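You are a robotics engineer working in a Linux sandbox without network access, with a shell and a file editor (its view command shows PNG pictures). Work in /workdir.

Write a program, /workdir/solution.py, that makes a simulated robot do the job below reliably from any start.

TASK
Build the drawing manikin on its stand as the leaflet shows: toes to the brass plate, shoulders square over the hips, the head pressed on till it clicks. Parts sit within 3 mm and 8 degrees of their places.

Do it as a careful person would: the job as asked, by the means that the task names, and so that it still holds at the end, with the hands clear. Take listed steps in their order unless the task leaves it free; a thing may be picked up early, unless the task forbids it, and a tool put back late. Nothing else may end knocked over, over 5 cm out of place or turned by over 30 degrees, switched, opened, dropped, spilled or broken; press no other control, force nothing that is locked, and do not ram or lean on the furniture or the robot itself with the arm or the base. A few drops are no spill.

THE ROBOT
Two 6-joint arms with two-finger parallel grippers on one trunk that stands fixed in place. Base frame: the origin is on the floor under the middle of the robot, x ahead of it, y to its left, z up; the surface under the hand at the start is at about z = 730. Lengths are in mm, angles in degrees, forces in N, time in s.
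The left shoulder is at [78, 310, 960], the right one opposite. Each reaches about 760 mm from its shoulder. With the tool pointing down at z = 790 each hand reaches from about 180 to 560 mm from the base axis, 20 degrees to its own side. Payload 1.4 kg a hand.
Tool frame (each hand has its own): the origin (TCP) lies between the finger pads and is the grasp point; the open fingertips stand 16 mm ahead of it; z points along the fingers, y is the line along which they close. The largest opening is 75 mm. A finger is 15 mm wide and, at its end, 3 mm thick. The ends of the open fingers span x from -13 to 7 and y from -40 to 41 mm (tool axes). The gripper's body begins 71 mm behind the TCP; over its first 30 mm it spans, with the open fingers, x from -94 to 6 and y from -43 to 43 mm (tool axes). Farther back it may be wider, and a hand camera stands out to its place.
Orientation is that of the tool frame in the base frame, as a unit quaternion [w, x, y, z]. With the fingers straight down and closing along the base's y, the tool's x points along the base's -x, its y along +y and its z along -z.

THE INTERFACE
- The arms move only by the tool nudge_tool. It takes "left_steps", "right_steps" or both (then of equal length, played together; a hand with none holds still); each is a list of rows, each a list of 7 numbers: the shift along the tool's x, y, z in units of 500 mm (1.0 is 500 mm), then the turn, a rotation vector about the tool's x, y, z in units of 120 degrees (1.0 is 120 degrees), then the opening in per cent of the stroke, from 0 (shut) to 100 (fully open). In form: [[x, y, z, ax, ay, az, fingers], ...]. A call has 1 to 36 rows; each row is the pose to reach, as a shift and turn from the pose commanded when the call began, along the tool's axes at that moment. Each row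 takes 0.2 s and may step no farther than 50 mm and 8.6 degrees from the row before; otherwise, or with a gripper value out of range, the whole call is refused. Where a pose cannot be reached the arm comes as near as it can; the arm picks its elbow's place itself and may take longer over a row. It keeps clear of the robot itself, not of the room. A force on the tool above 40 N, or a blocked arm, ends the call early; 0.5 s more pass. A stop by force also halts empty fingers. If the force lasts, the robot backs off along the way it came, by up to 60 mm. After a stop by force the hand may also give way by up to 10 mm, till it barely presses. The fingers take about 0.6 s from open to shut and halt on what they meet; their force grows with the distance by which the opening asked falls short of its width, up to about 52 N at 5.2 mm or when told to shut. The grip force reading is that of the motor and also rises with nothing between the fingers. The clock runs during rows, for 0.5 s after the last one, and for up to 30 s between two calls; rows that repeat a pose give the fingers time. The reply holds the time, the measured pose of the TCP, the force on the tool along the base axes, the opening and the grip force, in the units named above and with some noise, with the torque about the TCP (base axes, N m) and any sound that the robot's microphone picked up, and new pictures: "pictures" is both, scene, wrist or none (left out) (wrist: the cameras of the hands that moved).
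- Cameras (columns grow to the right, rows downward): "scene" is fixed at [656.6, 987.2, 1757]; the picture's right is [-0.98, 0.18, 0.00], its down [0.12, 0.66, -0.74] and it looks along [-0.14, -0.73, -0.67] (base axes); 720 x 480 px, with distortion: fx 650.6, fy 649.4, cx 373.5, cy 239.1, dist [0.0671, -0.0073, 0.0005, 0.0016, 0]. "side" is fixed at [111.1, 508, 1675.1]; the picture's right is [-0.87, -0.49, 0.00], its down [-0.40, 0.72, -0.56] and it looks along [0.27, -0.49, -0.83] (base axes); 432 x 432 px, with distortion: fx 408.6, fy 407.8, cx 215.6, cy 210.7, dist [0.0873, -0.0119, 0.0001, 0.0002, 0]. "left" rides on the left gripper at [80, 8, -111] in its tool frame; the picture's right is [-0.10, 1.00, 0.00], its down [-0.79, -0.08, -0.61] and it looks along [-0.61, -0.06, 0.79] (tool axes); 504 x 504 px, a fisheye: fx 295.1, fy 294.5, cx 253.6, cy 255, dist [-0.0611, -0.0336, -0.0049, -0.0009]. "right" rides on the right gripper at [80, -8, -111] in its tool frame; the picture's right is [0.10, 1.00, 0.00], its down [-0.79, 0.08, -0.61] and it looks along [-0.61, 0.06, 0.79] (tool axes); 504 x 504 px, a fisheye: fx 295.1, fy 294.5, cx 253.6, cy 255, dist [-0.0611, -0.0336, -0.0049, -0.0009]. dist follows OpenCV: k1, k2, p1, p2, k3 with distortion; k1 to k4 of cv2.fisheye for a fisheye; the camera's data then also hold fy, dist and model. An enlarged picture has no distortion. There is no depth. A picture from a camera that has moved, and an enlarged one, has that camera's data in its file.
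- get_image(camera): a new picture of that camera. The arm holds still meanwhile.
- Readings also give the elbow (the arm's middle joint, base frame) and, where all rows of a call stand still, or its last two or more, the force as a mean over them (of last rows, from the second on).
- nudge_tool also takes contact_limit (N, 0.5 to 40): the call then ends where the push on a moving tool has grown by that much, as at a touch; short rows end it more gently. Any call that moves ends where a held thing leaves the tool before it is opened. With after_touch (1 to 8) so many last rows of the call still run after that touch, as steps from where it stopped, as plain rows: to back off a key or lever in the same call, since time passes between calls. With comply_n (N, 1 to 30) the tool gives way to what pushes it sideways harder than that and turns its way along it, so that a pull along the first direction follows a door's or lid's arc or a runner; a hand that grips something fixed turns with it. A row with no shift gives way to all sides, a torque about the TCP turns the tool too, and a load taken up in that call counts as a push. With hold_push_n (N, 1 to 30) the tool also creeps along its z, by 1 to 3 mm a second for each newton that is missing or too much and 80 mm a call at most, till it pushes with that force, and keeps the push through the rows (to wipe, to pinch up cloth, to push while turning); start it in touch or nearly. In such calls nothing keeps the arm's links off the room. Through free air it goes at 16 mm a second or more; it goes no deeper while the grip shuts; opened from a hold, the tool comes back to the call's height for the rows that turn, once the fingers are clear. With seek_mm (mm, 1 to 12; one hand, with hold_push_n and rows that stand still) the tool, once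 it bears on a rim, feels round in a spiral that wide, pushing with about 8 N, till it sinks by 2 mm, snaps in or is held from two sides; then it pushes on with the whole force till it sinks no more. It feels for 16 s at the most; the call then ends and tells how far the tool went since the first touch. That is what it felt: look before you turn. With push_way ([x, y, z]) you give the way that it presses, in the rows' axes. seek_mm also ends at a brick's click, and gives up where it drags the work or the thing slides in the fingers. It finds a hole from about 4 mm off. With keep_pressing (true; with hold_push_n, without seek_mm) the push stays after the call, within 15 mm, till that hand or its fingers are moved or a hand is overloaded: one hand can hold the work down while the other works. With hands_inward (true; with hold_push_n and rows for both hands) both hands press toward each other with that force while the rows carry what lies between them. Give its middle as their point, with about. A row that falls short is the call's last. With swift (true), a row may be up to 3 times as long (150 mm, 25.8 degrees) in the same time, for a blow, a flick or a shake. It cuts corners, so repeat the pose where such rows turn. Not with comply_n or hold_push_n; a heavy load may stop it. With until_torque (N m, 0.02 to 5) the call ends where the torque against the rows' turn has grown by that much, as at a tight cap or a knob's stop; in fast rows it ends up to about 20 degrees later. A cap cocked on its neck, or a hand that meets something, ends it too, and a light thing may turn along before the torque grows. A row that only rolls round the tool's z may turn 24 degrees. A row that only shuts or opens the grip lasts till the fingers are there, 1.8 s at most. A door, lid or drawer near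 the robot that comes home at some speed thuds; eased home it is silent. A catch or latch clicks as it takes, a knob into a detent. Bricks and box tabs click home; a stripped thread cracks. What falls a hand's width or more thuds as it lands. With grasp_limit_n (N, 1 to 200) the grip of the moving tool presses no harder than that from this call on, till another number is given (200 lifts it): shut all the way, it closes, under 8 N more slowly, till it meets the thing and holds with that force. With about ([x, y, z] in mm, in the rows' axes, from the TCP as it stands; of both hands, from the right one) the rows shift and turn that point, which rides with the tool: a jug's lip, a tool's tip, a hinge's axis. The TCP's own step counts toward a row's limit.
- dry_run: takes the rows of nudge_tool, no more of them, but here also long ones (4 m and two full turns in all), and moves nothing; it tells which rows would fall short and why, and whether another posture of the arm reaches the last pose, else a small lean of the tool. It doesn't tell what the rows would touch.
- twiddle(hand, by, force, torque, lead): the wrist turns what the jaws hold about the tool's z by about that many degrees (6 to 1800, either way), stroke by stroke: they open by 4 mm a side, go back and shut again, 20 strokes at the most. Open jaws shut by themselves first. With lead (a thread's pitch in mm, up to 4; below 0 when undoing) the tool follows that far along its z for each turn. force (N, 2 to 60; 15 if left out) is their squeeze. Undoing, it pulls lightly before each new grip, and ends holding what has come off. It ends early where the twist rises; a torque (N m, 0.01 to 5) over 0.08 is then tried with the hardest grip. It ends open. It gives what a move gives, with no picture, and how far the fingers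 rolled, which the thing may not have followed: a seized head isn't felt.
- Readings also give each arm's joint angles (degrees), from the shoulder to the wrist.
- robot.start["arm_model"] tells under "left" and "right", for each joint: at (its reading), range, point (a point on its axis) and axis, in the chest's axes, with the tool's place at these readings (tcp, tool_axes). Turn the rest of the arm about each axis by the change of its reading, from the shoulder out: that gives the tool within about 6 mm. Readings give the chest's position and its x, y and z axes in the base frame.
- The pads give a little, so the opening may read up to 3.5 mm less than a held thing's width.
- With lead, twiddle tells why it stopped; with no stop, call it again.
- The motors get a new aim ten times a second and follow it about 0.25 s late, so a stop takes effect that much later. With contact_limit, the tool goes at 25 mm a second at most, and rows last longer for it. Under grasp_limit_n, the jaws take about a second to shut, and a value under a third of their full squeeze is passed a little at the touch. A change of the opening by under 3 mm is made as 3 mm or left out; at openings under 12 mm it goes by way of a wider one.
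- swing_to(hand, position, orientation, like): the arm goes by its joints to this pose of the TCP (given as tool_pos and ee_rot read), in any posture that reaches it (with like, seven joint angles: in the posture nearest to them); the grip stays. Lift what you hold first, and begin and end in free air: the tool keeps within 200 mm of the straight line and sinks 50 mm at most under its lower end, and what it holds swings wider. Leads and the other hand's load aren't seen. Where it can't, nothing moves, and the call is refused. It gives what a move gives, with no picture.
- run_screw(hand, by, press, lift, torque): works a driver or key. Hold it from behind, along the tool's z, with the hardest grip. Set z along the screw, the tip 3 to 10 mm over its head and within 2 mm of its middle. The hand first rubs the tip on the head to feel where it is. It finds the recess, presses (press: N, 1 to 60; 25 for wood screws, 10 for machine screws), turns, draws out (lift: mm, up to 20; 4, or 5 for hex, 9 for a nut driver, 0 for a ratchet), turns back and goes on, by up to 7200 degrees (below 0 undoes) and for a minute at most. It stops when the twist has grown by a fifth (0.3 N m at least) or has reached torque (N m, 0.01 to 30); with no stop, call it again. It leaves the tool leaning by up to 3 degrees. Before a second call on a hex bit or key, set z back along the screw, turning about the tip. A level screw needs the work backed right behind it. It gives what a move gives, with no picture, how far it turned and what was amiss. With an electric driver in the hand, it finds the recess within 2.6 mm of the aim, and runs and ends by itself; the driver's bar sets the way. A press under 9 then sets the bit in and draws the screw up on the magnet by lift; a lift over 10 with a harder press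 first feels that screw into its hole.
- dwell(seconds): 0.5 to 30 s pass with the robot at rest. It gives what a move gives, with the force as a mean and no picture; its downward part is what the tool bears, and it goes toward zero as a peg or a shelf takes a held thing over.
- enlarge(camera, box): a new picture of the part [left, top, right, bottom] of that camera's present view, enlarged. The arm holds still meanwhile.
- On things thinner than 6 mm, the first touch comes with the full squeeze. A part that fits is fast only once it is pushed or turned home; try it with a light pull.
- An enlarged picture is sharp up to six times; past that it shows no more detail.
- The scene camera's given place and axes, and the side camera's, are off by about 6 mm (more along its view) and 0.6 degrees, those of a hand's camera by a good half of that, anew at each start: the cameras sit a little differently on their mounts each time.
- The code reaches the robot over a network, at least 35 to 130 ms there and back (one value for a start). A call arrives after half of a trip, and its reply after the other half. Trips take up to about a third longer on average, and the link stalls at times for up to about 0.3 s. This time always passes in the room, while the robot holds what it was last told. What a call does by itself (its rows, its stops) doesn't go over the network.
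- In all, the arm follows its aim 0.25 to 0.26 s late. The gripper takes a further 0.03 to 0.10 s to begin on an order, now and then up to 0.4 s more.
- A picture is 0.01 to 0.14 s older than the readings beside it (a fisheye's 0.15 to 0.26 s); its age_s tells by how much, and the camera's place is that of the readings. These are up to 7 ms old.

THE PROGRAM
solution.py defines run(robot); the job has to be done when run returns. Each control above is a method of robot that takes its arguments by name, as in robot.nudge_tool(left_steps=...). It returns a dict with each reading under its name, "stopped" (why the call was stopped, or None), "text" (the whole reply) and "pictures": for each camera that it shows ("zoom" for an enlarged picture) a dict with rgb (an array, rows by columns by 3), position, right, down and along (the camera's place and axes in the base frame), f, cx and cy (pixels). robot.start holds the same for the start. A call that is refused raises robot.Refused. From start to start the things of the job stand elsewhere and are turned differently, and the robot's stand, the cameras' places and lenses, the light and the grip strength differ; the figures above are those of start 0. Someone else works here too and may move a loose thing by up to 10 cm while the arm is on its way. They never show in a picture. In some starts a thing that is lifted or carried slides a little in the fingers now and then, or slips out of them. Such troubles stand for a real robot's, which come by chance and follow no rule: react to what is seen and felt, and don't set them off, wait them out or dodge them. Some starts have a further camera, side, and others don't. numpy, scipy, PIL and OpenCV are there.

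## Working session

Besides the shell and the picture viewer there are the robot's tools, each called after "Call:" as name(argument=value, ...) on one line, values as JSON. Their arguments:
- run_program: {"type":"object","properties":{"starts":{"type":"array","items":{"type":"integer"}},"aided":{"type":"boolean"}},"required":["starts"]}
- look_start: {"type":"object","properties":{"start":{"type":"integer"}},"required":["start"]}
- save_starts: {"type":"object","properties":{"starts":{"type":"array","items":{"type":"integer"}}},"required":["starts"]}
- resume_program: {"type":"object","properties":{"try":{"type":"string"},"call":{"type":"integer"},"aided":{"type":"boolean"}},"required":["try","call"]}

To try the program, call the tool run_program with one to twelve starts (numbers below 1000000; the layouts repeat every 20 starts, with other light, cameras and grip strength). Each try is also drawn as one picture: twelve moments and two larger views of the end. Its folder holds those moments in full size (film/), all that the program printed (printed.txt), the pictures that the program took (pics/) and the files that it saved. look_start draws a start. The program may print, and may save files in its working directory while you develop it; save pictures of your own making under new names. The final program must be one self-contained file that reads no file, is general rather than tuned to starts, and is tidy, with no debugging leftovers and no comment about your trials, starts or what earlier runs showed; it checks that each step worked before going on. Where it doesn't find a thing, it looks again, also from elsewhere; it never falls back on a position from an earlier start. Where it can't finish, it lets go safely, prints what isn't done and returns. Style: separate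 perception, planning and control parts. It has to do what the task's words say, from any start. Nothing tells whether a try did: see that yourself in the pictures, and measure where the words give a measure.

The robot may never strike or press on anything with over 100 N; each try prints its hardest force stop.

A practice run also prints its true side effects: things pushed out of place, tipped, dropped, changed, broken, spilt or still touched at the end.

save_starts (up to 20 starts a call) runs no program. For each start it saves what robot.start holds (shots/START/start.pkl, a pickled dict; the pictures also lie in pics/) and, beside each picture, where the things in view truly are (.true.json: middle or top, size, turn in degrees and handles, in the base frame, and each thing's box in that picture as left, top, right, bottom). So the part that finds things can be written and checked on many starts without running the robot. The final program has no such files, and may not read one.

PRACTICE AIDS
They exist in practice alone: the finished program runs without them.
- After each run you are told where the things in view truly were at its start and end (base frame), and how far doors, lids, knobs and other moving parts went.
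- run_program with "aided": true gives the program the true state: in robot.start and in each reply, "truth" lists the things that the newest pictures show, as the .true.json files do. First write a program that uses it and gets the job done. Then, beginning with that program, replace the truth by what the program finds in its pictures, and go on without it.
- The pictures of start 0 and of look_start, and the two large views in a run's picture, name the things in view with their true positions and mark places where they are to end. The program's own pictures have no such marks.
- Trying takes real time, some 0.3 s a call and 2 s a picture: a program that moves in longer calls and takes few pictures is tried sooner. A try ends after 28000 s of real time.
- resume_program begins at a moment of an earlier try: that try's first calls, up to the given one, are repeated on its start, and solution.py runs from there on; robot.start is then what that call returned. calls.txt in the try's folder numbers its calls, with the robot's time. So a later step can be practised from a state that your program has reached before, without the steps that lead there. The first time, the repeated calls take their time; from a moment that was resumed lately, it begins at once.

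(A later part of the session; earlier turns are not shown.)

```bash
cd /workdir && cat src/c_vision.py; cat devlib.py devrun.py build.sh dev.py
```

```text
# ======================================================================================
# Perception 1: finding the outlines of known shapes in a picture.
# ======================================================================================


def chroma(rgb):
    """How warm and how red a colour is, whatever its brightness."""
    log = np.log(rgb + 4)
    return np.stack([log[..., 0] - log[..., 2], log[..., 0] - log[..., 1]], -1)


def sample(image, uv):
    flat = np.ascontiguousarray(uv.reshape(len(uv), -1, 2), np.float32)
    out = cv2.remap(image, flat, None, cv2.INTER_LINEAR, borderMode=cv2.BORDER_REPLICATE)
    return out.reshape(uv.shape[:-1] + image.shape[2:])


def camera_frame(picture):
    T = frame(picture["position"])
    T[:3, :3] = Rotation.from_matrix(np.c_[picture["right"], picture["down"], picture["along"]]).as_matrix()
    return T


class Lens:
    def __init__(self, picture):
        self.focal = np.array([picture["f"], picture.get("fy", picture["f"])])
        self.centre = np.array([picture["cx"], picture["cy"]])
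        self.fisheye = np.asarray(picture["dist"]) if picture.get("model") == "fisheye" else None
        self.size = np.array(picture["rgb"].shape[1::-1])

    def bend(self, angle):
        return angle * np.polyval(np.r_[self.fisheye[::-1], 1], angle ** 2)

    def project(self, points):
        """Pixels of points in the camera's frame."""
        if self.fisheye is None:
            flat = points[..., :2] / np.maximum(points[..., 2:], 1e-3)
        else:
            off = np.maximum(norm(points[..., :2]), 1e-9)
            flat = points[..., :2] * (self.bend(np.minimum(np.arctan2(off, points[..., 2]), 1.25)) / off)[..., None]
        return flat * self.focal + self.centre

    def ray(self, uv):
        """The direction in which a pixel looks."""
        flat = (uv - self.centre) / self.focal
        if self.fisheye is not None:
            angles = np.linspace(0, 1.25, 100)
            flat = unit(flat) * np.tan(np.interp(norm(flat), self.bend(angles), angles))
        return np.r_[flat, 1]

    def sees(self, uv, margin=4):
        inside = ((uv > margin) & (uv < self.size - 1 - margin)).all(-1)
        if self.fisheye is not None:
            inside &= norm(uv - self.centre) < 0.92 * self.focal[0] - margin
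        return inside


class View:
    """A picture, the camera that took it, and how much each pixel looks like each material."""

    def __init__(self, picture, camera, grey):
        self.lens, self.camera = Lens(picture), camera
        self.rgb = cv2.GaussianBlur(picture["rgb"].astype(np.float32), (0, 0), 0.7)
        smooth = cv2.GaussianBlur(self.rgb, (0, 0), 0.8)
        warm, red = np.moveaxis(chroma(smooth) - np.float32(grey), -1, 0)
        hue = red - 0.39 * warm
        self.looks = {
            WOOD: ramp(warm, 0.18, 0.45) * ramp(hue, 0.13, 0.06) * ramp(hue, -0.17, -0.11),
            WALNUT: ramp(warm, 0.0, 0.2) * ramp(hue - 0.04 * warm, -0.01, 0.04),
            BRASS: ramp(warm, 0.3, 0.5) * ramp(hue, -0.02, -0.1),
            DARK: -1.5 * np.log(np.minimum(smooth.mean(-1), 130) + 4),
        }


class Contour:
    """Points of one body's visible outline, in its own frame and in the picture, with outward normals."""

    def __init__(self, view, body, material, point, uv, normal):
        self.view, self.body = view, body
        self.material, self.point, self.uv, self.normal = material, point, uv, normal

    def motion(self):
        """The points' pixels now, and how far they go along their normals as the body moves."""
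        T = inv(self.view.camera.pose) @ self.body.pose
        seen = apply(T, self.point)
        uv = self.view.lens.project(seen)
        slope = np.stack([((self.view.lens.project(seen + d) - uv) * self.normal).sum(1)
                          for d in np.eye(3) * 0.01], 1) / 0.01 @ T[:3, :3]
        return uv, np.c_[slope, np.cross(self.point, slope) * RAD]

    def best_shift(self, reach):
        """The shift in the picture that lays the outline best on the edges of its materials."""
        pick = np.linspace(0, len(self.uv) - 1, min(len(self.uv), 200)).astype(int)
        material, uv, normal = self.material[pick], self.uv[pick], self.normal[pick]
        step = max(1.5, reach / 14)
        ticks = np.arange(-np.ceil(reach / step), np.ceil(reach / step) + 1) * step
        shifts = np.stack(np.meshgrid(ticks, ticks), -1).reshape(-1, 2)
        score = np.zeros(len(shifts))
        gap = 1.5 + step
        for kind in set(material) & set(self.view.looks):
            image = cv2.GaussianBlur(self.view.looks[kind], (0, 0), 0.5 * step)
            rows = material == kind
            at = uv[rows, None] + shifts
            edge = sample(image, at - gap * normal[rows, None]) - sample(image, at + gap * normal[rows, None])
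            score += (edge * self.view.lens.sees(at, 0)).sum(0)
        score = (score + 1) * (1 - 0.2 * (norm(shifts) / reach) ** 2)
        return shifts[score.argmax()]

    def seek(self, reach, shift=(0, 0)):
        """Finds where along each normal the material ends, and how clear that edge is (0 to 1)."""
        view, normal, half = self.view, self.normal, 4
        steps = np.arange(-reach - half, reach + half + 1)
        line = (self.uv + shift)[:, None] + steps[None, :, None] * normal[:, None]
        lines = [line + side * (normal[:, ::-1] * [1, -1])[:, None] for side in (-1.2, 0, 1.2)]
        colour = sum(sample(view.rgb, part) for part in lines) / 3
        look = np.zeros(colour.shape[:2])
        for kind in set(self.material) & set(view.looks):
            rows = self.material == kind
            look[rows] = sum(sample(view.looks[kind], part[rows]) for part in lines) / 3
        width = 2 * reach + 1
        inside = sum(look[:, i:i + width] for i in range(half - 1)) / (half - 1)
        outside = sum(look[:, i:i + width] for i in range(half + 2, 2 * half + 1)) / (half - 1)
        shade = ramp(colour.mean(-1), 42, 24)
        inside = np.maximum(inside, 0.42 * shade[:, 1:1 + width])
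        inside[self.material == STEEL] = 0.42
        jump = norm(colour[:, half + 1:half + 1 + width] - colour[:, half - 1:half - 1 + width])
        jump /= jump.max(1, keepdims=True) + 1e-6
        offsets = steps[half:-half]
        best = ((inside - outside) * (0.5 + 0.5 * jump) * (1 - 0.3 * (offsets / (reach + 1)) ** 2)).argmax(1)
        rows = np.arange(len(best))
        near = colour[rows[:, None], best[:, None] + np.arange(2 * half + 1)]
        contrast = near[:, -2:].mean(1) - near[:, :2].mean(1)
        slope = np.maximum((np.diff(near, axis=1) * unit(contrast)[:, None]).sum(-1), 0) ** 2
        fine = slope @ (np.arange(2 * half) - half + 0.5) / (slope.sum(1) + 1e-9)
        self.reach = reach
        self.merged = (np.minimum(inside, outside)[:, reach] > 0.5) | (shade.min(1) > 0.5)
        self.edge = self.uv + shift + (offsets[best] + fine)[:, None] * normal
        self.clear = (ramp((inside - outside)[rows, best], 0.25, 0.6) * ramp(norm(contrast), 5, 14)
                      * view.lens.sees(self.edge))


def hull(uv):
    return cv2.convexHull(np.round(uv * 8).astype(np.int32))


def paint(view, bodies):
    """What each pixel should show (8 times the body's index plus the material, or -1), and about how far off.

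    Pins and the stand count as farther than they are, and the grippers as nearer, to be hidden or hide in doubt.
    """
    lens = view.lens
    labels = np.full(lens.size[::-1], -1, np.int16)
    depths = np.full(lens.size[::-1], 1e6, np.float32)
    cells = []
    for index, body in enumerate(bodies):
        points = apply(inv(view.camera.pose) @ body.pose, body.shape.points)
        uv = np.clip(lens.project(points), -2e4, 2e4)
        ahead = points[:, 2] > 0.2 * norm(points)
        if not ahead.any() or (uv[ahead].max(0) < 0).any() or (uv[ahead].min(0) > lens.size).any():
            continue
        for start, stop, material in body.shape.cells:
            if ahead[start:stop].all():
                depth = norm(points[start:stop].mean(0)) + {WALNUT: 90, STEEL: 30, DARK: -22}.get(material, 0)
                cells.append((depth, index * 8 + material, hull(uv[start:stop])))
    for depth, label, corners in sorted(cells, key=lambda cell: -cell[0]):
        cv2.fillConvexPoly(labels, corners, label, shift=3)
        cv2.fillConvexPoly(depths, corners, float(depth), shift=3)
    return labels, depths


def contours(view, bodies, wanted, spacing=4.0):
    """The outlines of the wanted bodies, less what is hidden or stands before the same material."""
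    lens = view.lens
    labels, depths = paint(view, bodies)
    fringe = cv2.dilate(np.uint8(labels % 8 == DARK), np.ones((int(lens.focal[0] / 30) | 1,) * 2, np.uint8))
    found = []
    for index in np.flatnonzero(np.bincount(labels[labels >= 0] // 8)):
        body = bodies[index]
        if body not in wanted:
            continue
        material, point, at, normal = rim(body.shape, inv(view.camera.pose) @ body.pose, lens, spacing)
        inner, outer, farther = (tuple(np.clip(np.round(at + step * normal), 0, lens.size - 1).astype(int).T[::-1])
                                 for step in (-1.5, 2.5, 5))
        keep = lens.sees(at, 6) & (labels[inner] == index * 8 + material) & ((material != STEEL) | (fringe[inner] == 0))
        for beyond in (outer, farther):
            keep &= (depths[beyond] > depths[inner]) & ((labels[beyond] < 0) | (labels[beyond] % 8 != material))
        keep &= (labels[outer] // 8 != index) | (material == BRASS) | (material == STEEL)
        if keep.sum() >= 6:
            found.append(Contour(view, body, material[keep], point[keep], at[keep], normal[keep]))
    return found


def rim(shape, T, lens, spacing):
    """Evenly spaced points on the edges at which a shape turns away from the camera."""
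    points = apply(T, shape.points)
    uv, ahead = np.clip(lens.project(points), -2e4, 2e4), points[:, 2] > 0.2 * norm(points)
    facing = ((origin(inv(T)) - shape.centres) * shape.normals).sum(1) > 0
    edge = np.flatnonzero((facing[shape.sides[:, 0]] != facing[shape.sides[:, 1]]) & ahead[shape.edges].all(1))
    ends = shape.edges[edge]
    length = np.minimum(norm(uv[ends[:, 1]] - uv[ends[:, 0]]), 1500) + 1e-6
    total = np.cumsum(length)
    spots = np.arange(spacing / 2, length.sum(), spacing)
    which = np.minimum(np.searchsorted(total, spots), len(edge) - 1)
    share = (1 - (total[which] - spots) / length[which])[:, None]
    edge, ends = edge[which], ends[which]
    start, stop = shape.points[ends[:, 0]], shape.points[ends[:, 1]]
    point = start + (stop - start) * share
    at = lens.project(apply(T, point))
    normal = unit(lens.project(apply(T, point + 0.01 * (stop - start))) - at)[:, ::-1] * [1, -1]
    outward = lens.project(apply(T, point + 0.1 * shape.normals[shape.sides[edge]].sum(1))) - at
    return shape.materials[edge], point, at, normal * np.sign((normal * outward).sum(1))[:, None]


PLACES=[(SHIN,555,136),(THIGH,555,199),(UPPER_ARM,455,136),(FOREARM,455,201),(HAND,455,266),(HIPS,555,276),(WAIST,373,171),(SHIN,555,-94),(THIGH,555,-157),(UPPER_ARM,455,-94),(FOREARM,455,-159),(HAND,455,-224),(CHEST,555,-264),(HEAD,373,-129),(STAND,520,21)]
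def overlay(view,found,scale=2,gain=1.3):
    im=cv2.resize(np.clip(view.rgb[:,:,::-1]*gain,0,255).astype(np.uint8),None,fx=scale,fy=scale,interpolation=cv2.INTER_CUBIC)
    for c in found:
        if c.view is not view: continue
        uv=c.motion()[0]
        for u,cl,off in zip(uv,c.clear,c.offset):
            col=(0,0,255) if cl<.3 else (0,255,255) if abs(off)>1.5 else (0,255,0)
            cv2.circle(im,tuple(np.round(((u+.5)*scale-.5)*8).astype(int)),9,col,-1,cv2.LINE_AA,3)
    return im
def known(W):
    W.board.rest=moved(Z,742); W.belief.fade(W.board,[0,0,2,0,0,0])
    for k,x,y in PLACES: W.add(k,frame((x,y,0)),2*ON_BOARD)
    W.back=625; W.span=(-320,330)
    return W.parts
def angles(T):
    z=T[:3,2]; return round(np.degrees(np.arctan2(z[1],z[0]))),round(np.degrees(np.arccos(-z[2])))
FOUNDC=[]
_match=match
def match(found): FOUNDC.extend(found); return _match(found)
_fit0=Belief.fit
def _fit1(self,*a,**k):
    FOUNDC.clear(); r=_fit0(self,*a,**k); self.found=list(FOUNDC); return r
Belief.fit=_fit1
import pickle,time,os,traceback,builtins
np.set_printoptions(precision=2,suppress=True,linewidth=250)
DEV=dict(n=0,world=None,t=0,W=[],L=[],t0=time.time())
def log(*a):
    with open('log.txt','a') as f: builtins.print(*a,file=f)
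_fit=Belief.fit; _view=Hand.view; _take=Arm.take; _winit=World.__init__
def winit(self,start): DEV['world']=self; _winit(self,start)
World.__init__=winit
def view(self,picture):
    v=_view(self,picture); v.picture=picture; v.side=self.side; return v
Hand.view=view
def take(self,reply):
    DEV['last']=reply; DEV['t']=reply.get('time_s',DEV.get('t')); s=self.hand.side
    if reply.get('stopped'): log('   STOPPED',DEV['t'],reply['stopped'])
    for l in reply.get('text','').splitlines():
        if not l.strip().startswith(('left','right','time_s','chest','head pan','stops so')): log('   TEXT',DEV['t'],l[:250])
    r=_take(self,reply)
    DEV['W'].append((DEV['t'],s,self.hand.joints,self.hand.pull,reply[s+'_wrist_force'],reply[s+'_ft_torque'],self.hand.width))
    return r
Arm.take=take
def fit(self,views,wanted,*a,**k):
    if DEV.get('quiet'): return _fit(self,views,wanted,*a,**k)
    n=DEV['n']=DEV['n']+1; self.found=None
    os.makedirs('d',exist_ok=True)
    pics=[dict(v.picture,rgb=cv2.imencode('.png',v.picture['rgb'])[1],side=v.side) for v in views]
    before=devstate(DEV['world']); idx=[self.nodes.index(w) for w in wanted]
    m=_fit(self,views,wanted,*a,**k)
    pickle.dump((before,idx,pics,devstate(DEV['world'])),open(f'd/{n:03d}.pkl','wb'))
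    cv2.imwrite(f'd/{n:03d}.jpg',np.hstack([overlay(v,self.found,1.5) for v in views]),[cv2.IMWRITE_JPEG_QUALITY,85])
    DEV['m']=m
    log(f"      fit {n} t={DEV.get('t')}",' '.join(f"{getattr(getattr(b,'kind',0),'name','f')}:{x:.2f}" for b,x in m.items() if x>.15))
    return m
Belief.fit=fit
def devstate(W):
    B=W.belief; ix=lambda n:None if n is None or n not in B.nodes else B.nodes.index(n)
    return dict(state=B.state.copy(),spread=B.spread.astype(np.float32),nodes=[(ix(n.parent),n.rest,n.span,getattr(getattr(n,'kind',0),'name',None),getattr(n,'joints',None),n.pose) for n in B.nodes],hands=[(h.width,ix(h.held),h.grey) for h in W.hands],back=W.back,span=W.span,pegs=W.pegs)
class Spy:
    def __init__(s,r): s.r=r; s.start=r.start; s.Refused=r.Refused
    def __getattr__(s,n):
        f=getattr(s.r,n)
        def g(**k):
            t=time.time(); r=f(**k); e=DEV.setdefault('T',{}).setdefault(n,[0,0]); e[0]+=1; e[1]+=time.time()-t; DEV['calls']=DEV.get('calls',0)+1
            if r.get('truth'): DEV['truth']=r['truth']
            return r
        return g
def truth(part):
    t=DEV.get('truth') or []
    if isinstance(t,dict): t=t.get('things',t)
    t=[x for x in t if x['name'].endswith('manikin '+part.kind.name)]
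    if not t: return ''
    x=min(t,key=lambda x:norm(x['centre']-apply(part.pose,part.shape.middle))); return (x['centre'],x['yaw'],x['tilt'])
def wrapm(cls,name,fmt):
    f=getattr(cls,name,None)
    if f is None: return
    def g(self,*a,**k):
        try: r=f(self,*a,**k)
        except Exception as e:
            log(f'  !{name}',type(e).__name__,e); raise
        log(f'  {name}',f"t={DEV['t']} c={DEV.get('calls')}",*fmt(self,r,*a,**k)); return r
    setattr(cls,name,g)
F=lambda h:DEV['last'][h.side+'_wrist_force']
def savew(): pickle.dump((DEV['W'],DEV['L']),open('W.pkl','wb'))
wrapm(Eyes,'measure_at',lambda s,r,slot,part,*a:(slot.name,r,'gap',round(r[2]-slot.pin,1),'m',round(DEV['m'][part],2),'lean',(origin(slot.target())-origin(slot.ideal())).round(1),'own',s.belief.state[part.span].round(1),truth(part)))
wrapm(Builder,'take_hold',lambda s,r,h,part,w:(h.side,'width',h.width,w,DEV['last'][h.side+'_finger_force']))
wrapm(Builder,'pick',lambda s,r,h,part,st:(angles(st.grasp),'off',origin(inv(st.grasp)@inv(part.pose)@h.tool.pose),'inhand',s.belief.state[part.span],'m',round(DEV['m'][part],2),truth(part)))
wrapm(Builder,'bring',lambda s,r,h,slot:(angles(r.grasp),round(r.cost,1),h.joints.round(0),'watch',angles(s.world.other(h).tool.pose)))
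wrapm(Builder,'fill',lambda s,r,slot:('=====',slot.name,'real',round(time.time()-DEV['t0']),'cpu',round(time.process_time()),savew()))
for n in ('fetch','mount','recover','engage','lower'): wrapm(Builder,n,lambda *a,**k:())
wrapm(Eyes,'survey',lambda s,r,*a,**k:([k.name for k in s.missing()],'board',origin(s.world.board.pose)[2].round(1),[(p.kind.name,*origin(p.pose).round().astype(int)[:2].tolist(),round(heading(p.pose))) for p in s.world.parts if p.parent is s.world.board]))
wrapm(Eyes,'identify',lambda s,r,h,kinds,pts:(pts.mean(0).round(),' '.join(f'{k.name}:{x:.2f}' for x,k,_ in DEV['g'][:3]),len(s.world.parts)))
_guesses=Search.guesses
def guesses(self,*a,**k): DEV['g']=_guesses(self,*a,**k); return DEV['g']
Search.guesses=guesses
wrapm(Arm,'creep',lambda s,r,p,g,*a,**k:(g-apply(s.hand.tool.pose,p),))
wrapm(Arm,'press',lambda s,r,t,p,f:(f,F(s.hand),r[s.hand.side+'_ft_torque'],apply(s.hand.tool.pose,p),s.hand.pull))
_follow=Arm.follow
def follow(self,postures,spacing=26):
    j0=self.hand.joints; lead=self.lead.copy(); r=_follow(self,postures,spacing)
    DEV['L'].append((DEV['t'],self.hand.side,j0,np.array(postures),self.hand.joints,lead,spacing,False,self.hand.linkage.load(self.hand.joints)))
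    return r
Arm.follow=follow
wrapm(Builder,'let_go',lambda s,r,h,slot,*a:('IDEAL',slot.name,[(x.name[:7],twist(inv(x.ideal())@(x.part or s.part).pose).round(1).tolist()) for x in s.slots if x is slot or (x.part and x.name in('hips','chest'))]))
_regain=Arm.regain
def regain(self,reply):
    log('   STOPPED',reply['time_s'],reply['stopped'],reply[self.hand.side+'_gripper_width'],[l for l in reply['text'].splitlines() if 'heard' in l]); return _regain(self,reply)
Arm.regain=regain
_rec=recognise
def recognise(*a,**k):
    DEV['quiet']=1; r=_rec(*a,**k); DEV['quiet']=0; return r
_run=run
def run(robot):
    try: _run(Spy(robot))
    except Exception: print(traceback.format_exc()[-600:]); log(traceback.format_exc())
    savew()
#!/bin/bash
# usage: build.sh experiment.py
cd /workdir; cat src/*.py devlib.py devrun.py "$@" > solution.py; python3 -m py_compile solution.py
import glob,pickle,os,sys,json,time,copy
for f in sorted(glob.glob('/workdir/src/*.py')): exec(compile(open(f).read(),f,'exec'))
from mont import mont
np.set_printoptions(precision=2,suppress=True,linewidth=200)
exec(open('/workdir/devlib.py').read())
KINDS={k.name:k for k in (STAND,SHIN,THIGH,HIPS,WAIST,CHEST,HEAD,UPPER_ARM,FOREARM,HAND)}
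_starts={}
def load(f,after=True):
    before,idx,pics,aft=pickle.load(open(f,'rb')); S=aft if after else before
    sf=os.path.dirname(f)+'/../start.pkl'
    if not os.path.exists(sf): sf=f"shots/{int(f.split('_start')[1].split('/')[0])%20}/start.pkl"
    if sf not in _starts: _starts[sf]=pickle.load(open(sf,'rb'))
    W=World(_starts[sf]); B=W.belief
    for n in S['nodes'][len(B.nodes):]:
        p=Part(KINDS[n[3]],None,n[1]); B.nodes.append(p); W.parts.append(p)
    for node,n in zip(B.nodes,S['nodes']):
        node.parent=None if n[0] is None else B.nodes[n[0]]; node.rest=n[1]; node.span=n[2]
        if n[4] is not None: node.joints=n[4]
    B.state=S['state'].copy(); B.spread=S['spread'].astype(float); B.refresh()
    for h,(w,held,g) in zip(W.hands,S['hands']): h.width=w; h.held=None if held is None else B.nodes[held]; h.grey=g
    W.pegs=S.get('pegs',W.pegs); W.back=S['back']; W.span=S.get('span',(-320,330))
    V=[]
    for p in pics:
        p=dict(p,rgb=cv2.imdecode(p['rgb'],1)); v=W.hands[p['side']=='right'].view(p); v.side=p['side']; V.append(v)
    return W,V,[B.nodes[i] for i in idx]
```

```bash
cd /workdir && ls runs | grep 020; for s in 13 14; do echo "#### $s"; cat runs/020_start$s/printed.txt | head -30; awk '/===== chest/{f=1} f' runs/020_start$s/log.txt | grep -v "      fit" | cut -c1-260 | head -45; done
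```

```text
020_start10
020_start11
020_start12
020_start13
020_start14
020_start15
020_start16
020_start17
020_start18
020_start7
020_start8
020_start9
#### 13
hips: the left arm was stopped: stopped in row 8 (left hand): the held thing left the tool; the commanded pose is now the measured one
waist: the waist is not where it was
head: the right arm was stopped: stopped in row 5 (right hand): the arm was blocked; the commanded pose is now the measured one
head: the manikin is pushed aside
head: the manikin is pushed aside
head: the manikin is pushed aside
head: the head does not go onto its pin
Stopped: the head could not be put on.
  fill t=1921.9 c=579 ===== chest real 1332 cpu 89 None
  creep t=1944.0 c=589 [3.38 1.72 3.11]
  creep t=2043.7 c=606 [ 0.51 -2.7  -0.21]
  take_hold t=2047.9 c=609 right width 29.2 32 37.6
  pick t=2050.3 c=611 (30, 57) off [-0.96 -0.1   1.68] inhand [ 0.01 -1.4   0.1  -1.43 -2.36  0.  ] m 0.69 ([372.0, -128.0, 802.0], -180.0, 2)
  fetch t=2050.3 c=611
  bring t=2061.8 c=614 (31, 56) 1.6 [34. 29. 52. 43. 89.  5.] watch (-60, 50)
  measure_at t=2062.5 c=617 head [-1.24 -0.47 34.85 -0.8   1.38  0.  ] gap 20.9 m 0.98 lean [0.1 0.3 0.6] own [ 0.2  0.3  0.1 -0.6  1.5  0. ] ([519.0, 21.0, 1111.0], 180.0, 2)
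  measure_at t=2066.0 c=621 head [-1.27  0.34 18.5  -0.16 -0.08  0.  ] gap 4.5 m 0.99 lean [0.2 0.3 0.6] own [ 0.3  0.4  0.1 -0.5  1.4  0. ] ([519.0, 21.0, 1094.0], -179.0, 0)
  creep t=2112.8 c=629 [-0.06  0.58  0.19]
  measure_at t=2113.5 c=632 head [ 0.   -0.29 15.42 -0.09 -0.15  0.  ] gap 1.4 m 0.98 lean [0.4 0.3 0.6] own [ 0.4  0.5  0.  -0.4  1.2  0. ] ([520.0, 21.0, 1091.0], -180.0, 0)
  creep t=2163.6 c=641 [ 0.41 -0.82 -0.19]
  measure_at t=2164.4 c=644 head [-0.07  0.08 11.44 -0.09  0.12  0.  ] gap -2.6 m 0.99 lean [0.4 0.4 0.6] own [ 0.4  0.6  0.  -0.1  1.2  0. ] ([520.0, 21.0, 1087.0], -180.0, 1)
  engage t=2164.4 c=644
  press t=2166.2 c=645 [-0.01  0.   -4.  ] [4.1, 1.5, 8.2] [-0.04, 0.05, 0.02] [ 523.38   15.75 1064.57] [0.07 1.2  1.45 4.2  0.4  0.17]
  press t=2167.8 c=646 [-0.02  0.   -8.  ] [3.0, 1.5, 9.5] [-0.03, -0.03, -0.03] [ 522.27   15.11 1060.  ] [0.11 2.58 2.8  8.03 0.41 0.22]
  press t=2169.3 c=647 [ -0.02   0.01 -11.  ] [3.6, 1.6, 13.0] [-0.03, -0.03, 0.04] [ 522.77   15.08 1057.7 ] [ 0.1   3.87  3.82 11.42  0.28  0.2 ]
   STOPPED 2171.4 stopped in row 5 (right hand): the arm was blocked; the commanded pose is now the measured one 29.2 ['heard: snap']
  !press Trouble the right arm was stopped: stopped in row 5 (right hand): the arm was blocked; the commanded pose is now the measured one
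  !mount Trouble the right arm was stopped: stopped in row 5 (right hand): the arm was blocked; the commanded pose is now the measured one
  recover t=2179.9 c=652
  bring t=2187.5 c=655 (31, 57) 1.0 [34. 28. 55. 41. 89.  5.] watch (-60, 50)
  measure_at t=2188.3 c=658 head [-3.21  0.65 26.97 -1.48  0.64  0.  ] gap 13.0 m 0.98 lean [ 1.3 -1.6  0.6] own [ 1.1  0.8 -0.   0.2 -0.1  0. ] ([517.0, 19.0, 1103.0], -180.0, 2)
  measure_at t=2191.1 c=662 head [-1.68 -1.27 15.85 -0.83  0.87  0.  ] gap 1.8 m 0.99 lean [ 1.2 -2.3  0.6] own [ 1.4  1.  -0.   0.4 -0.3  0. ] ([519.0, 15.0, 1092.0], -180.0, 2)
  creep t=2241.6 c=671 [ 0.12 -0.28 -0.06]
  measure_at t=2242.3 c=674 head [-1.2  -0.94 15.73 -0.27  0.45  0.  ] gap 1.7 m 0.99 lean [ 2.1 -1.5  0.6] own [ 1.1  0.8 -0.1  0.4 -0.4  0. ] ([520.0, 17.0, 1092.0], -180.0, 2)
  creep t=2276.2 c=680 [-0.13  0.27  0.18]
  measure_at t=2276.9 c=683 head [-1.73 -1.29 15.7   0.06  0.33  0.  ] gap 1.7 m 0.98 lean [ 3.2 -1.   0.6] own [ 0.3  0.3 -0.1  0.4 -0.2  0. ] ([522.0, 17.0, 1092.0], 180.0, 2)
  creep t=2310.8 c=689 [-0.03 -0.02  0.18]
  measure_at t=2311.5 c=692 head [-2.12 -1.38 15.86  0.72 -0.02  0.  ] gap 1.9 m 0.98 lean [ 4.6 -0.2  0.5] own [-0.2  0.1 -0.   0.3  0.2  0. ] ([523.0, 19.0, 1092.0], 180.0, 2)
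  creep t=2319.2 c=694 [1.7  0.78 1.75]
  measure_at t=2319.9 c=697 head [-2.52 -1.89 14.18  1.39  0.04  0.  ] gap 0.2 m 0.99 lean [5.2 0.8 0.5] own [-0.6 -0.1 -0.   0.5  0.1  0. ] ([524.0, 20.0, 1090.0], -180.0, 2)
  measure_at t=2322.6 c=701 head [-2.68 -2.72 16.67  0.66  1.81  0.  ] gap 2.7 m 0.97 lean [ 3.4 -0.2  0.6] own [-0.2  0.1 -0.   0.6 -0.1  0. ] ([521.0, 18.0, 1093.0], 180.0, 3)
  creep t=2407.7 c=716 [ 0.22  0.45 -0.38]
  measure_at t=2408.4 c=719 head [-0.37 -1.79 16.1   1.2   2.43  0.  ] gap 2.1 m 0.98 lean [3.3 0.7 0.6] own [-0.6 -0.1 -0.   0.4  0.2  0. ] ([523.0, 20.0, 1092.0], 180.0, 3)
  measure_at t=2411.1 c=723 head [-2.74 -1.51 16.51 -0.19 -0.25  0.  ] gap 2.5 m 0.98 lean [5.  0.8 0.4] own [-0.4  0.1 -0.   0.7  0.1  0. ] ([522.0, 21.0, 1092.0], 179.0, 2)
  creep t=2484.3 c=735 [-0.1  -0.06 -0.23]
  measure_at t=2485.1 c=738 head [-2.64 -0.76 16.22  0.09 -0.75  0.  ] gap 2.2 m 0.97 lean [6.7 1.2 0.3] own [-0.9 -0.1 -0.   0.5  0.6  0. ] ([525.0, 23.0, 1092.0], 179.0, 2)
  creep t=2598.2 c=757 [-0.38  0.09 -0.22]
  measure_at t=2599.0 c=760 head [-2.8  -0.86 16.21  0.32 -1.22  0.  ] gap 2.2 m 0.98 lean [9.1 1.4 0.2] own [-1.5 -0.4  0.   0.1  1.7  0. ] ([528.0, 23.0, 1092.0], 179.0, 2)
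  creep t=2732.0 c=782 [-0.7   0.99 -0.81]
  measure_at t=2732.8 c=785 head [-2.47 -1.78 16.6   0.68 -1.44  0.  ] gap 2.6 m 0.98 lean [10.9  2.   0. ] own [-2.1 -0.6  0.1 -0.3  2.8  0. ] ([531.0, 23.0, 1092.0], 178.0, 3)
  creep t=2843.9 c=804 [-1.16  0.9  -0.66]
  measure_at t=2844.7 c=807 head [-2.94 -1.71 16.72  0.7  -2.09  0.  ] gap 2.7 m 0.98 lean [13.5  2.5 -0.2] own [-2.8 -0.9  0.1 -0.8  3.8  0. ] ([533.0, 25.0, 1091.0], 178.0, 3)
  creep t=2977.0 c=828 [-0.57 -0.   -0.65]
#### 14
head: the right hand cannot set the head down as it holds it
head: the right hand cannot set the head down as it holds it
head: the right hand cannot set the head down as it holds it
head: the right hand cannot set the head down as it holds it
head: the right hand cannot set the head down as it holds it
Stopped: the head could not be put on.
  fill t=2261.8 c=647 ===== chest real 1439 cpu 81 None
  creep t=2285.7 c=658 [3.35 1.87 0.86]
  creep t=2294.6 c=662 [4.07 2.26 2.76]
  creep t=2362.5 c=674 [-0.03  0.41  0.16]
  take_hold t=2366.8 c=676 right width 28.4 32 37.7
  pick t=2369.2 c=678 (45, 57) off [-1.05 -0.11  1.26] inhand [-0.12 -0.18 -0.26  3.24 -3.59  0.  ] m 0.9 ([374.0, -129.0, 801.0], 180.0, 0)
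  fetch t=2369.2 c=678
  !bring Trouble the right hand cannot set the head down as it holds it
  !mount Trouble the right hand cannot set the head down as it holds it
  recover t=2373.0 c=680
  !bring Trouble the right hand cannot set the head down as it holds it
  !mount Trouble the right hand cannot set the head down as it holds it
  recover t=2376.4 c=682
  !bring Trouble the right hand cannot set the head down as it holds it
  !mount Trouble the right hand cannot set the head down as it holds it
  recover t=2379.9 c=684
  !bring Trouble the right hand cannot set the head down as it holds it
  !mount Trouble the right hand cannot set the head down as it holds it
  recover t=2383.3 c=686
  !bring Trouble the right hand cannot set the head down as it holds it
  !mount Trouble the right hand cannot set the head down as it holds it
  !fill Trouble the head could not be put on
```

```bash
cd /workdir && for s in 7 8 9 10 11 12 15 16 17 18; do echo "#### $s"; awk '/===== chest/{f=1} /===== head/{f=0} f' runs/020_start$s/log.txt | grep -E "pick|bring|press|STOPPED|let_go|snap" | cut -c1-200 | head -12; done
```

```text
#### 7
  pick t=2571.8 c=709 (-75, 50) off [ 0.48  0.1  -1.77] inhand [-0.4  -0.58 -0.27  1.59  1.25  0.  ] m 0.95 ([374.0, -129.0, 803.0], 180.0, 2)
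  bring t=2585.1 c=712 (-30, 52) 1.5 [31. 27. 50. 50. 89.  3.] watch (61, 49)
  press t=3331.8 c=881 [-0.01 -0.   -4.  ] [2.5, -1.9, 4.5] [0.04, -0.01, 0.04] [ 528.72   30.43 1058.29] [-0.18  0.39  1.81  3.59 -0.65  0.11]
  press t=3333.4 c=882 [-0.01 -0.01 -8.  ] [4.4, -3.1, 12.0] [0.07, 0.02, 0.03] [ 528.94   30.76 1056.57] [-0.1   1.77  3.95  6.64 -0.57  0.27]
  press t=3335.0 c=883 [ -0.02  -0.01 -11.  ] [2.2, -1.6, 12.4] [0.03, -0.05, 0.01] [ 528.19   31.29 1054.75] [-0.08  2.93  4.78  9.24 -0.57  0.33]
   TEXT 3336.6 heard: snap
  press t=3336.6 c=884 [ -0.02  -0.01 -13.  ] [4.0, -2.2, 15.6] [0.02, -0.06, 0.05] [ 526.44   31.76 1050.96] [-0.13  4.1   4.34 11.47 -0.59  0.38]
  press t=3338.2 c=885 [0. 0. 0.] [-6.4, 3.7, -5.4] [-0.1, -0.06, 0.01] [ 522.87   35.73 1085.24] [ 0.12  0.04  0.19 -0.03  0.02 -0.26]
  let_go t=3341.0 c=891 IDEAL head [('hips', [0.8, -0.0, 0.0, -0.1, -0.8, 0.2]), ('chest', [1.1, -0.4, 0.7, -0.2, 0.2, 0.3]), ('head', [1.3, -0.2, 0.8, 0.1, 0.1, 0.3])]
#### 8
  pick t=2095.5 c=634 (-75, 50) off [-0.02 -0.19 -0.56] inhand [-0.66 -0.5   0.12 -0.79  1.52  0.  ] m 0.99 ([374.0, -129.0, 803.0], 180.0, 2)
  bring t=2108.9 c=637 (-29, 50) 4.3 [33. 34. 38. 59. 93. -3.] watch (58, 49)
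  press t=2259.6 c=680 [-0.01  0.   -4.  ] [6.6, -5.5, 8.9] [0.03, 0.03, 0.04] [ 527.71   20.08 1058.87] [-0.14  0.42  1.84  3.52 -0.85 -0.07]
  press t=2261.2 c=681 [-0.02  0.   -8.  ] [4.5, -3.9, 12.3] [0.02, 0.06, 0.04] [ 527.15   19.78 1057.74] [-0.16  2.37  2.95  7.39 -0.9  -0.02]
  press t=2262.8 c=682 [ -0.03   0.01 -11.  ] [2.3, -1.6, 12.9] [-0.01, -0.08, 0.08] [ 525.91   20.95 1055.94] [-0.09  3.69  3.47 10.04 -0.91  0.08]
   TEXT 2264.4 heard: snap
  press t=2264.4 c=683 [ -0.03   0.01 -13.  ] [2.5, -2.1, 15.2] [-0.02, -0.05, 0.02] [ 524.39   21.47 1052.03] [-0.12  4.3   4.13 11.39 -0.85  0.13]
  press t=2266.0 c=684 [0. 0. 0.] [-2.6, 1.7, -2.6] [-0.03, -0.01, 0.04] [ 522.01   22.38 1086.06] [ 0.05 -0.11  0.15  0.49 -0.12 -0.07]
  let_go t=2268.8 c=690 IDEAL head [('hips', [0.6, -0.1, 0.2, 0.3, -0.4, 0.1]), ('chest', [0.8, -0.6, 1.0, -0.2, 0.1, 0.0]), ('head', [0.8, -0.5, 1.0, 0.0, -0.1, 0.0])]
#### 9
  pick t=2321.3 c=640 (-75, 50) off [ 1.21 -0.15 -1.76] inhand [ 0.15 -0.97 -0.46  0.49  0.65  0.  ] m 0.94 ([373.0, -129.0, 803.0], 180.0, 1)
  bring t=2334.6 c=643 (-29, 51) 2.0 [33. 28. 48. 50. 92. -0.] watch (60, 50)
  press t=2531.5 c=689 [-0.02 -0.   -4.  ] [5.5, -4.1, 8.7] [0.06, 0.08, 0.05] [ 521.02   28.36 1059.85] [-0.2   0.55  1.8   3.17 -0.73  0.03]
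  press t=2533.1 c=690 [-0.03 -0.   -8.  ] [5.0, -2.7, 12.0] [0.06, 0.09, 0.0] [ 520.59   26.53 1057.95] [-0.37  2.16  3.29  6.9  -0.79  0.06]
   TEXT 2534.7 heard: snap
  press t=2534.7 c=691 [ -0.04  -0.   -11.  ] [2.7, -2.4, 12.3] [0.04, 0.0, -0.04] [ 518.4    27.48 1052.44] [-0.32  3.44  3.39  9.66 -0.65  0.05]
  press t=2536.4 c=692 [0. 0. 0.] [2.8, -0.6, 2.2] [0.09, 0.08, 0.02] [ 516.12   31.84 1086.74] [ 0.14  0.02  0.21  0.16 -0.16 -0.01]
  let_go t=2539.3 c=698 IDEAL head [('hips', [0.3, -0.1, 0.1, -0.3, -0.0, 0.5]), ('chest', [0.3, 0.0, 0.9, -0.0, 0.2, -0.2]), ('head', [0.5, -0.0, 0.9, 0.2, 0.1, -0.2])]
#### 10
  pick t=1996.7 c=600 (45, 57) off [ 1.07 -0.33 -0.74] inhand [ 0.31 -0.27 -0.07 -1.41 -0.36  0.  ] m 0.89 ([373.0, -129.0, 802.0], -180.0, 2)
  bring t=2008.0 c=603 (32, 57) 1.1 [36. 28. 54. 40. 94.  3.] watch (-60, 50)
  press t=2220.2 c=650 [-0.  0. -4.] [3.4, 1.8, 7.0] [0.01, 0.02, 0.05] [ 528.13   19.53 1058.92] [ 0.09  0.55  1.8   4.28  0.21 -0.52]
  press t=2221.8 c=651 [-0.01  0.   -8.  ] [4.0, 3.0, 11.8] [0.02, 0.09, 0.08] [ 527.53   19.42 1057.24] [ 0.05  2.38  3.31  8.42  0.11 -0.48]
  press t=2223.4 c=652 [ -0.01   0.   -11.  ] [2.0, 0.7, 11.9] [0.08, 0.02, 0.09] [ 526.05   18.81 1055.1 ] [ 0.04  3.65  4.18 11.33  0.1  -0.51]
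   TEXT 2225.2 heard: snap
  press t=2225.2 c=653 [ -0.02   0.   -13.  ] [3.4, 1.3, 15.5] [0.04, 0.02, 0.03] [ 525.16   18.35 1051.35] [ 0.01  4.57  4.36 13.61  0.05 -0.44]
  press t=2227.4 c=654 [0. 0. 0.] [0.0, -0.5, 0.7] [0.01, 0.08, 0.03] [ 520.7    15.56 1084.1 ] [-0.    0.01  0.01  0.43 -0.01 -0.15]
  let_go t=2230.4 c=660 IDEAL head [('hips', [0.2, -0.0, 0.2, 0.1, 0.4, 0.0]), ('chest', [0.5, -0.1, 0.9, 0.1, 0.3, 0.5]), ('head', [1.0, -0.1, 0.8, 0.5, -0.2, 0.5])]
#### 11
  pick t=1645.2 c=545 (-75, 50) off [ 1.43 -0.14 -2.47] inhand [ 0.09 -1.73 -0.61  0.98  1.22  0.  ] m 0.92 ([373.0, -128.0, 803.0], 179.0, 1)
  bring t=1658.8 c=548 (-29, 51) 1.4 [33. 26. 51. 48. 91. -2.] watch (60, 51)
  press t=1794.1 c=584 [-0.01  0.   -4.  ] [4.3, -3.3, 7.9] [0.08, 0.06, 0.06] [ 516.71   29.69 1061.4 ] [-0.06  0.75  1.23  3.67 -0.44 -0.07]
  press t=1795.7 c=585 [-0.02  0.   -8.  ] [3.6, -2.4, 11.3] [0.03, 0.05, 0.07] [ 515.23   28.87 1059.32] [-0.14  2.39  2.84  6.97 -0.46 -0.03]
   TEXT 1797.2 heard: snap
  press t=1797.2 c=586 [ -0.03   0.   -11.  ] [0.2, -0.4, 8.9] [-0.01, -0.01, 0.02] [ 513.53   29.85 1053.62] [-0.07  3.77  2.67 10.01 -0.38 -0.08]
  press t=1798.9 c=587 [0. 0. 0.] [-7.6, 5.4, -6.5] [-0.07, -0.12, 0.04] [ 508.81   33.37 1088.23] [ 0.07 -0.03  0.5  -0.43 -0.31  0.16]
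  let_go t=1801.5 c=593 IDEAL head [('hips', [0.4, -0.2, 0.3, 0.2, -0.2, 0.5]), ('chest', [0.4, -0.5, 1.2, -0.1, 0.2, 0.1]), ('head', [0.6, -0.4, 1.1, 0.4, 0.3, 0.1])]
#### 12
  pick t=2099.7 c=613 (-75, 50) off [-0.05 -0.21 -1.11] inhand [-0.07  0.03 -0.03  0.9   0.74  0.  ] m 1.0 ([373.0, -129.0, 801.0], 180.0, 1)
  bring t=2114.0 c=616 (-29, 51) 1.6 [32. 28. 49. 50. 91.  1.] watch (59, 50)
  press t=2401.8 c=692 [-0.01 -0.   -4.  ] [4.0, -2.2, 5.6] [0.04, -0.01, 0.08] [ 507.73   20.46 1062.34] [-0.5   0.54  1.78  3.   -1.17 -0.07]
  press t=2403.4 c=693 [-0.02 -0.   -8.  ] [4.8, -3.5, 11.2] [0.05, 0.04, 0.06] [ 507.8    19.78 1060.31] [-0.51  2.2   3.19  6.76 -1.13 -0.11]
  press t=2405.0 c=694 [ -0.02  -0.01 -11.  ] [3.5, -2.9, 15.0] [0.09, 0.05, 0.07] [ 507.63   20.84 1058.55] [-0.38  3.48  3.79  9.61 -1.07 -0.1 ]
   TEXT 2406.6 heard: snap
  press t=2406.6 c=695 [ -0.03  -0.01 -13.  ] [1.0, -1.3, 14.5] [-0.03, -0.02, 0.05] [ 506.56   21.1  1054.26] [-0.36  4.06  4.32 11.18 -0.96 -0.15]
  press t=2408.2 c=696 [0. 0. 0.] [4.8, -2.2, 4.9] [0.06, 0.07, 0.02] [ 504.18   22.99 1089.39] [-0.06 -0.04  0.21  0.39 -0.3   0.18]
  let_go t=2411.0 c=702 IDEAL head [('hips', [0.1, -0.2, 0.1, 0.1, -0.5, 0.9]), ('chest', [-0.1, -0.5, 1.0, 0.1, 0.1, 0.0]), ('head', [-0.1, -0.8, 1.0, 0.4, -0.2, 0.0])]
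#### 15
  pick t=1841.2 c=561 (-75, 50) off [ 0.96 -0.12 -0.98] inhand [ 0.06 -0.55  0.09 -0.    0.41  0.  ] m 0.96 ([372.0, -128.0, 804.0], 180.0, 1)
  bring t=1854.9 c=564 (-30, 50) 3.0 [34. 31. 43. 54. 94.  1.] watch (59, 51)
  press t=1926.8 c=587 [-0.01 -0.   -4.  ] [6.5, -3.6, 9.5] [0.03, 0.08, -0.04] [ 521.02   20.74 1060.4 ] [0.07 0.35 2.08 3.07 0.27 0.29]
  press t=1928.5 c=588 [-0.02 -0.   -8.  ] [4.2, -3.7, 11.6] [0.01, 0.13, -0.04] [ 521.89   21.46 1058.57] [0.14 2.2  3.21 7.14 0.35 0.31]
   TEXT 1930.1 heard: snap
  press t=1930.1 c=589 [ -0.02  -0.01 -11.  ] [4.4, -3.0, 14.1] [0.01, 0.03, -0.02] [ 519.33   21.97 1053.54] [ 0.08  3.83  2.73 10.42  0.35  0.37]
  press t=1931.7 c=590 [0. 0. 0.] [0.3, -1.0, 1.5] [-0.03, -0.04, 0.03] [ 515.23   24.12 1087.05] [ 0.04  0.45 -0.84  1.12 -0.03 -0.09]
  let_go t=1935.1 c=596 IDEAL head [('hips', [0.4, 0.1, -0.1, 0.0, -0.0, -0.5]), ('chest', [0.5, 0.0, 0.9, -0.2, 0.1, 0.0]), ('head', [0.6, 0.1, 0.8, -0.1, 0.1, 0.0])]
#### 16
  pick t=2131.9 c=616 (45, 57) off [ 0.81 -0.47 -0.66] inhand [-0.72  0.37  0.23  0.5   0.34  0.  ] m 0.95 ([374.0, -129.0, 804.0], -180.0, 1)
  bring t=2142.4 c=619 (30, 56) 0.9 [36. 26. 55. 39. 94.  4.] watch (-58, 50)
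  press t=2341.9 c=674 [-0.  0. -4.] [4.0, 2.4, 6.5] [0.0, 0.04, 0.01] [ 523.66   10.76 1060.74] [-0.15  0.6   1.95  3.99 -0.39 -0.23]
  press t=2343.5 c=675 [-0.01  0.   -8.  ] [2.8, 2.0, 11.6] [-0.03, 0.03, -0.02] [ 523.43   11.25 1058.62] [-0.14  2.26  3.57  8.3  -0.35 -0.28]
  press t=2345.1 c=676 [ -0.01   0.   -11.  ] [1.4, 2.2, 12.4] [-0.01, -0.01, -0.04] [ 522.36   10.22 1056.2 ] [-0.09  3.72  4.07 11.75 -0.33 -0.27]
   STOPPED 2347.2 stopped in row 5 (right hand): the arm was blocked; the commanded pose is now the measured one 28.6 ['heard: snap']
  !press Trouble the right arm was stopped: stopped in row 5 (right hand): the arm was blocked; the commanded pose is now the measured one
  bring t=2362.2 c=684 (45, 59) 0.5 [32. 23. 62. 35. 77. -5.] watch (-43, 50)
  bring t=2491.4 c=738 (31, 60) 0.6 [37. 22. 64. 32. 94.  5.] watch (-57, 50)
  bring t=2504.8 c=747 (30, 59) 0.6 [37. 22. 64. 33. 94.  5.] watch (-57, 50)
  bring t=2519.1 c=756 (31, 59) 0.9 [37. 21. 66. 32. 94.  5.] watch (-58, 50)
#### 17
  pick t=2466.4 c=717 (45, 57) off [-2.69 -0.52 -0.4 ] inhand [ 0.6  -0.12 -0.72 -0.09 -2.42  0.  ] m 0.83 ([372.0, -129.0, 806.0], -180.0, 1)
  bring t=2477.3 c=720 (31, 55) 2.0 [34. 31. 47. 46. 91.  4.] watch (-59, 50)
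  press t=2745.3 c=784 [-0.01 -0.   -4.  ] [5.5, 3.1, 7.7] [-0.05, 0.07, 0.04] [ 520.09   15.01 1064.79] [0.06 0.4  2.64 3.24 0.16 0.2 ]
  press t=2746.9 c=785 [-0.01 -0.   -8.  ] [3.8, 2.6, 10.1] [-0.03, 0.02, 0.02] [ 519.73   15.07 1060.28] [0.1  1.68 4.33 7.   0.12 0.21]
  press t=2748.5 c=786 [ -0.02  -0.   -11.  ] [2.7, 2.7, 15.2] [-0.06, 0.01, 0.04] [ 518.98   14.52 1058.19] [ 0.06  3.6   4.22 11.03  0.03  0.21]
   STOPPED 2750.6 stopped in row 5 (right hand): the arm was blocked; the commanded pose is now the measured one 28.6 ['heard: snap']
  !press Trouble the right arm was stopped: stopped in row 5 (right hand): the arm was blocked; the commanded pose is now the measured one
  bring t=2767.6 c=794 (30, 57) 1.3 [35. 28. 54. 42. 92.  3.] watch (-60, 50)
  press t=2788.9 c=822 [-0.01 -0.   -4.  ] [-5.9, -3.9, -1.7] [0.1, -0.1, -0.1] [ 511.18   10.58 1060.52] [-0.35  2.67 -1.47  4.42 -1.45 -1.  ]
  press t=2790.5 c=823 [-0.01 -0.   -8.  ] [2.1, 1.4, 9.6] [0.03, 0.05, -0.06] [ 513.81    9.03 1055.54] [-0.05  3.24  2.13  6.96 -1.46 -0.57]
  press t=2792.2 c=824 [ -0.02  -0.   -11.  ] [1.9, 0.2, 14.4] [0.06, 0.06, -0.05] [ 516.39    8.54 1053.47] [ 0.12  4.07  3.97  9.85 -1.65 -0.47]
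  press t=2793.8 c=825 [ -0.02  -0.   -13.  ] [1.6, 0.6, 14.9] [0.09, 0.01, -0.01] [ 516.08    8.43 1051.84] [ 0.04  4.74  4.91 11.6  -1.73 -0.46]
#### 18
  pick t=2106.6 c=634 (30, 57) off [-3.81 -0.07  4.38] inhand [-2.6  -4.73 -0.75 -2.72 -5.6   0.  ] m 0.64 ([373.0, -129.0, 802.0], 180.0, 1)
  bring t=2118.4 c=637 (33, 53) 3.1 [34. 33. 42. 49. 89. 11.] watch (-60, 50)
  press t=2263.1 c=675 [-0.01 -0.   -4.  ] [5.0, 4.1, 8.0] [-0.02, 0.08, 0.03] [ 521.72   10.12 1059.35] [0.03 0.55 1.76 4.14 0.09 0.08]
  press t=2264.7 c=676 [-0.01 -0.   -8.  ] [2.0, 3.3, 10.4] [-0.06, 0.02, 0.01] [ 520.76    9.44 1057.43] [0.04 2.35 3.37 8.   0.   0.09]
  press t=2266.2 c=677 [ -0.02  -0.   -11.  ] [3.9, 1.4, 13.7] [-0.05, 0.03, 0.06] [ 519.91    9.71 1055.1 ] [-0.06  3.62  4.03 11.32 -0.09  0.09]
   TEXT 2267.8 heard: snap
  press t=2267.8 c=678 [ -0.02  -0.   -13.  ] [2.0, 1.4, 13.4] [-0.02, -0.06, 0.06] [ 519.09    9.07 1050.95] [-0.03  4.3   4.65 13.16 -0.12  0.17]
  press t=2269.9 c=679 [0. 0. 0.] [-0.4, -0.7, -0.3] [0.05, 0.01, 0.05] [ 514.67    6.64 1084.93] [-0.06  0.    0.25  0.23 -0.09 -0.23]
  let_go t=2272.5 c=685 IDEAL head [('hips', [0.6, 0.2, 0.0, 0.1, 0.0, -0.8]), ('chest', [0.6, 0.2, 0.6, -0.0, 0.2, 0.0]), ('head', [0.8, 0.3, 0.4, 0.1, -0.2, 0.0])]
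```

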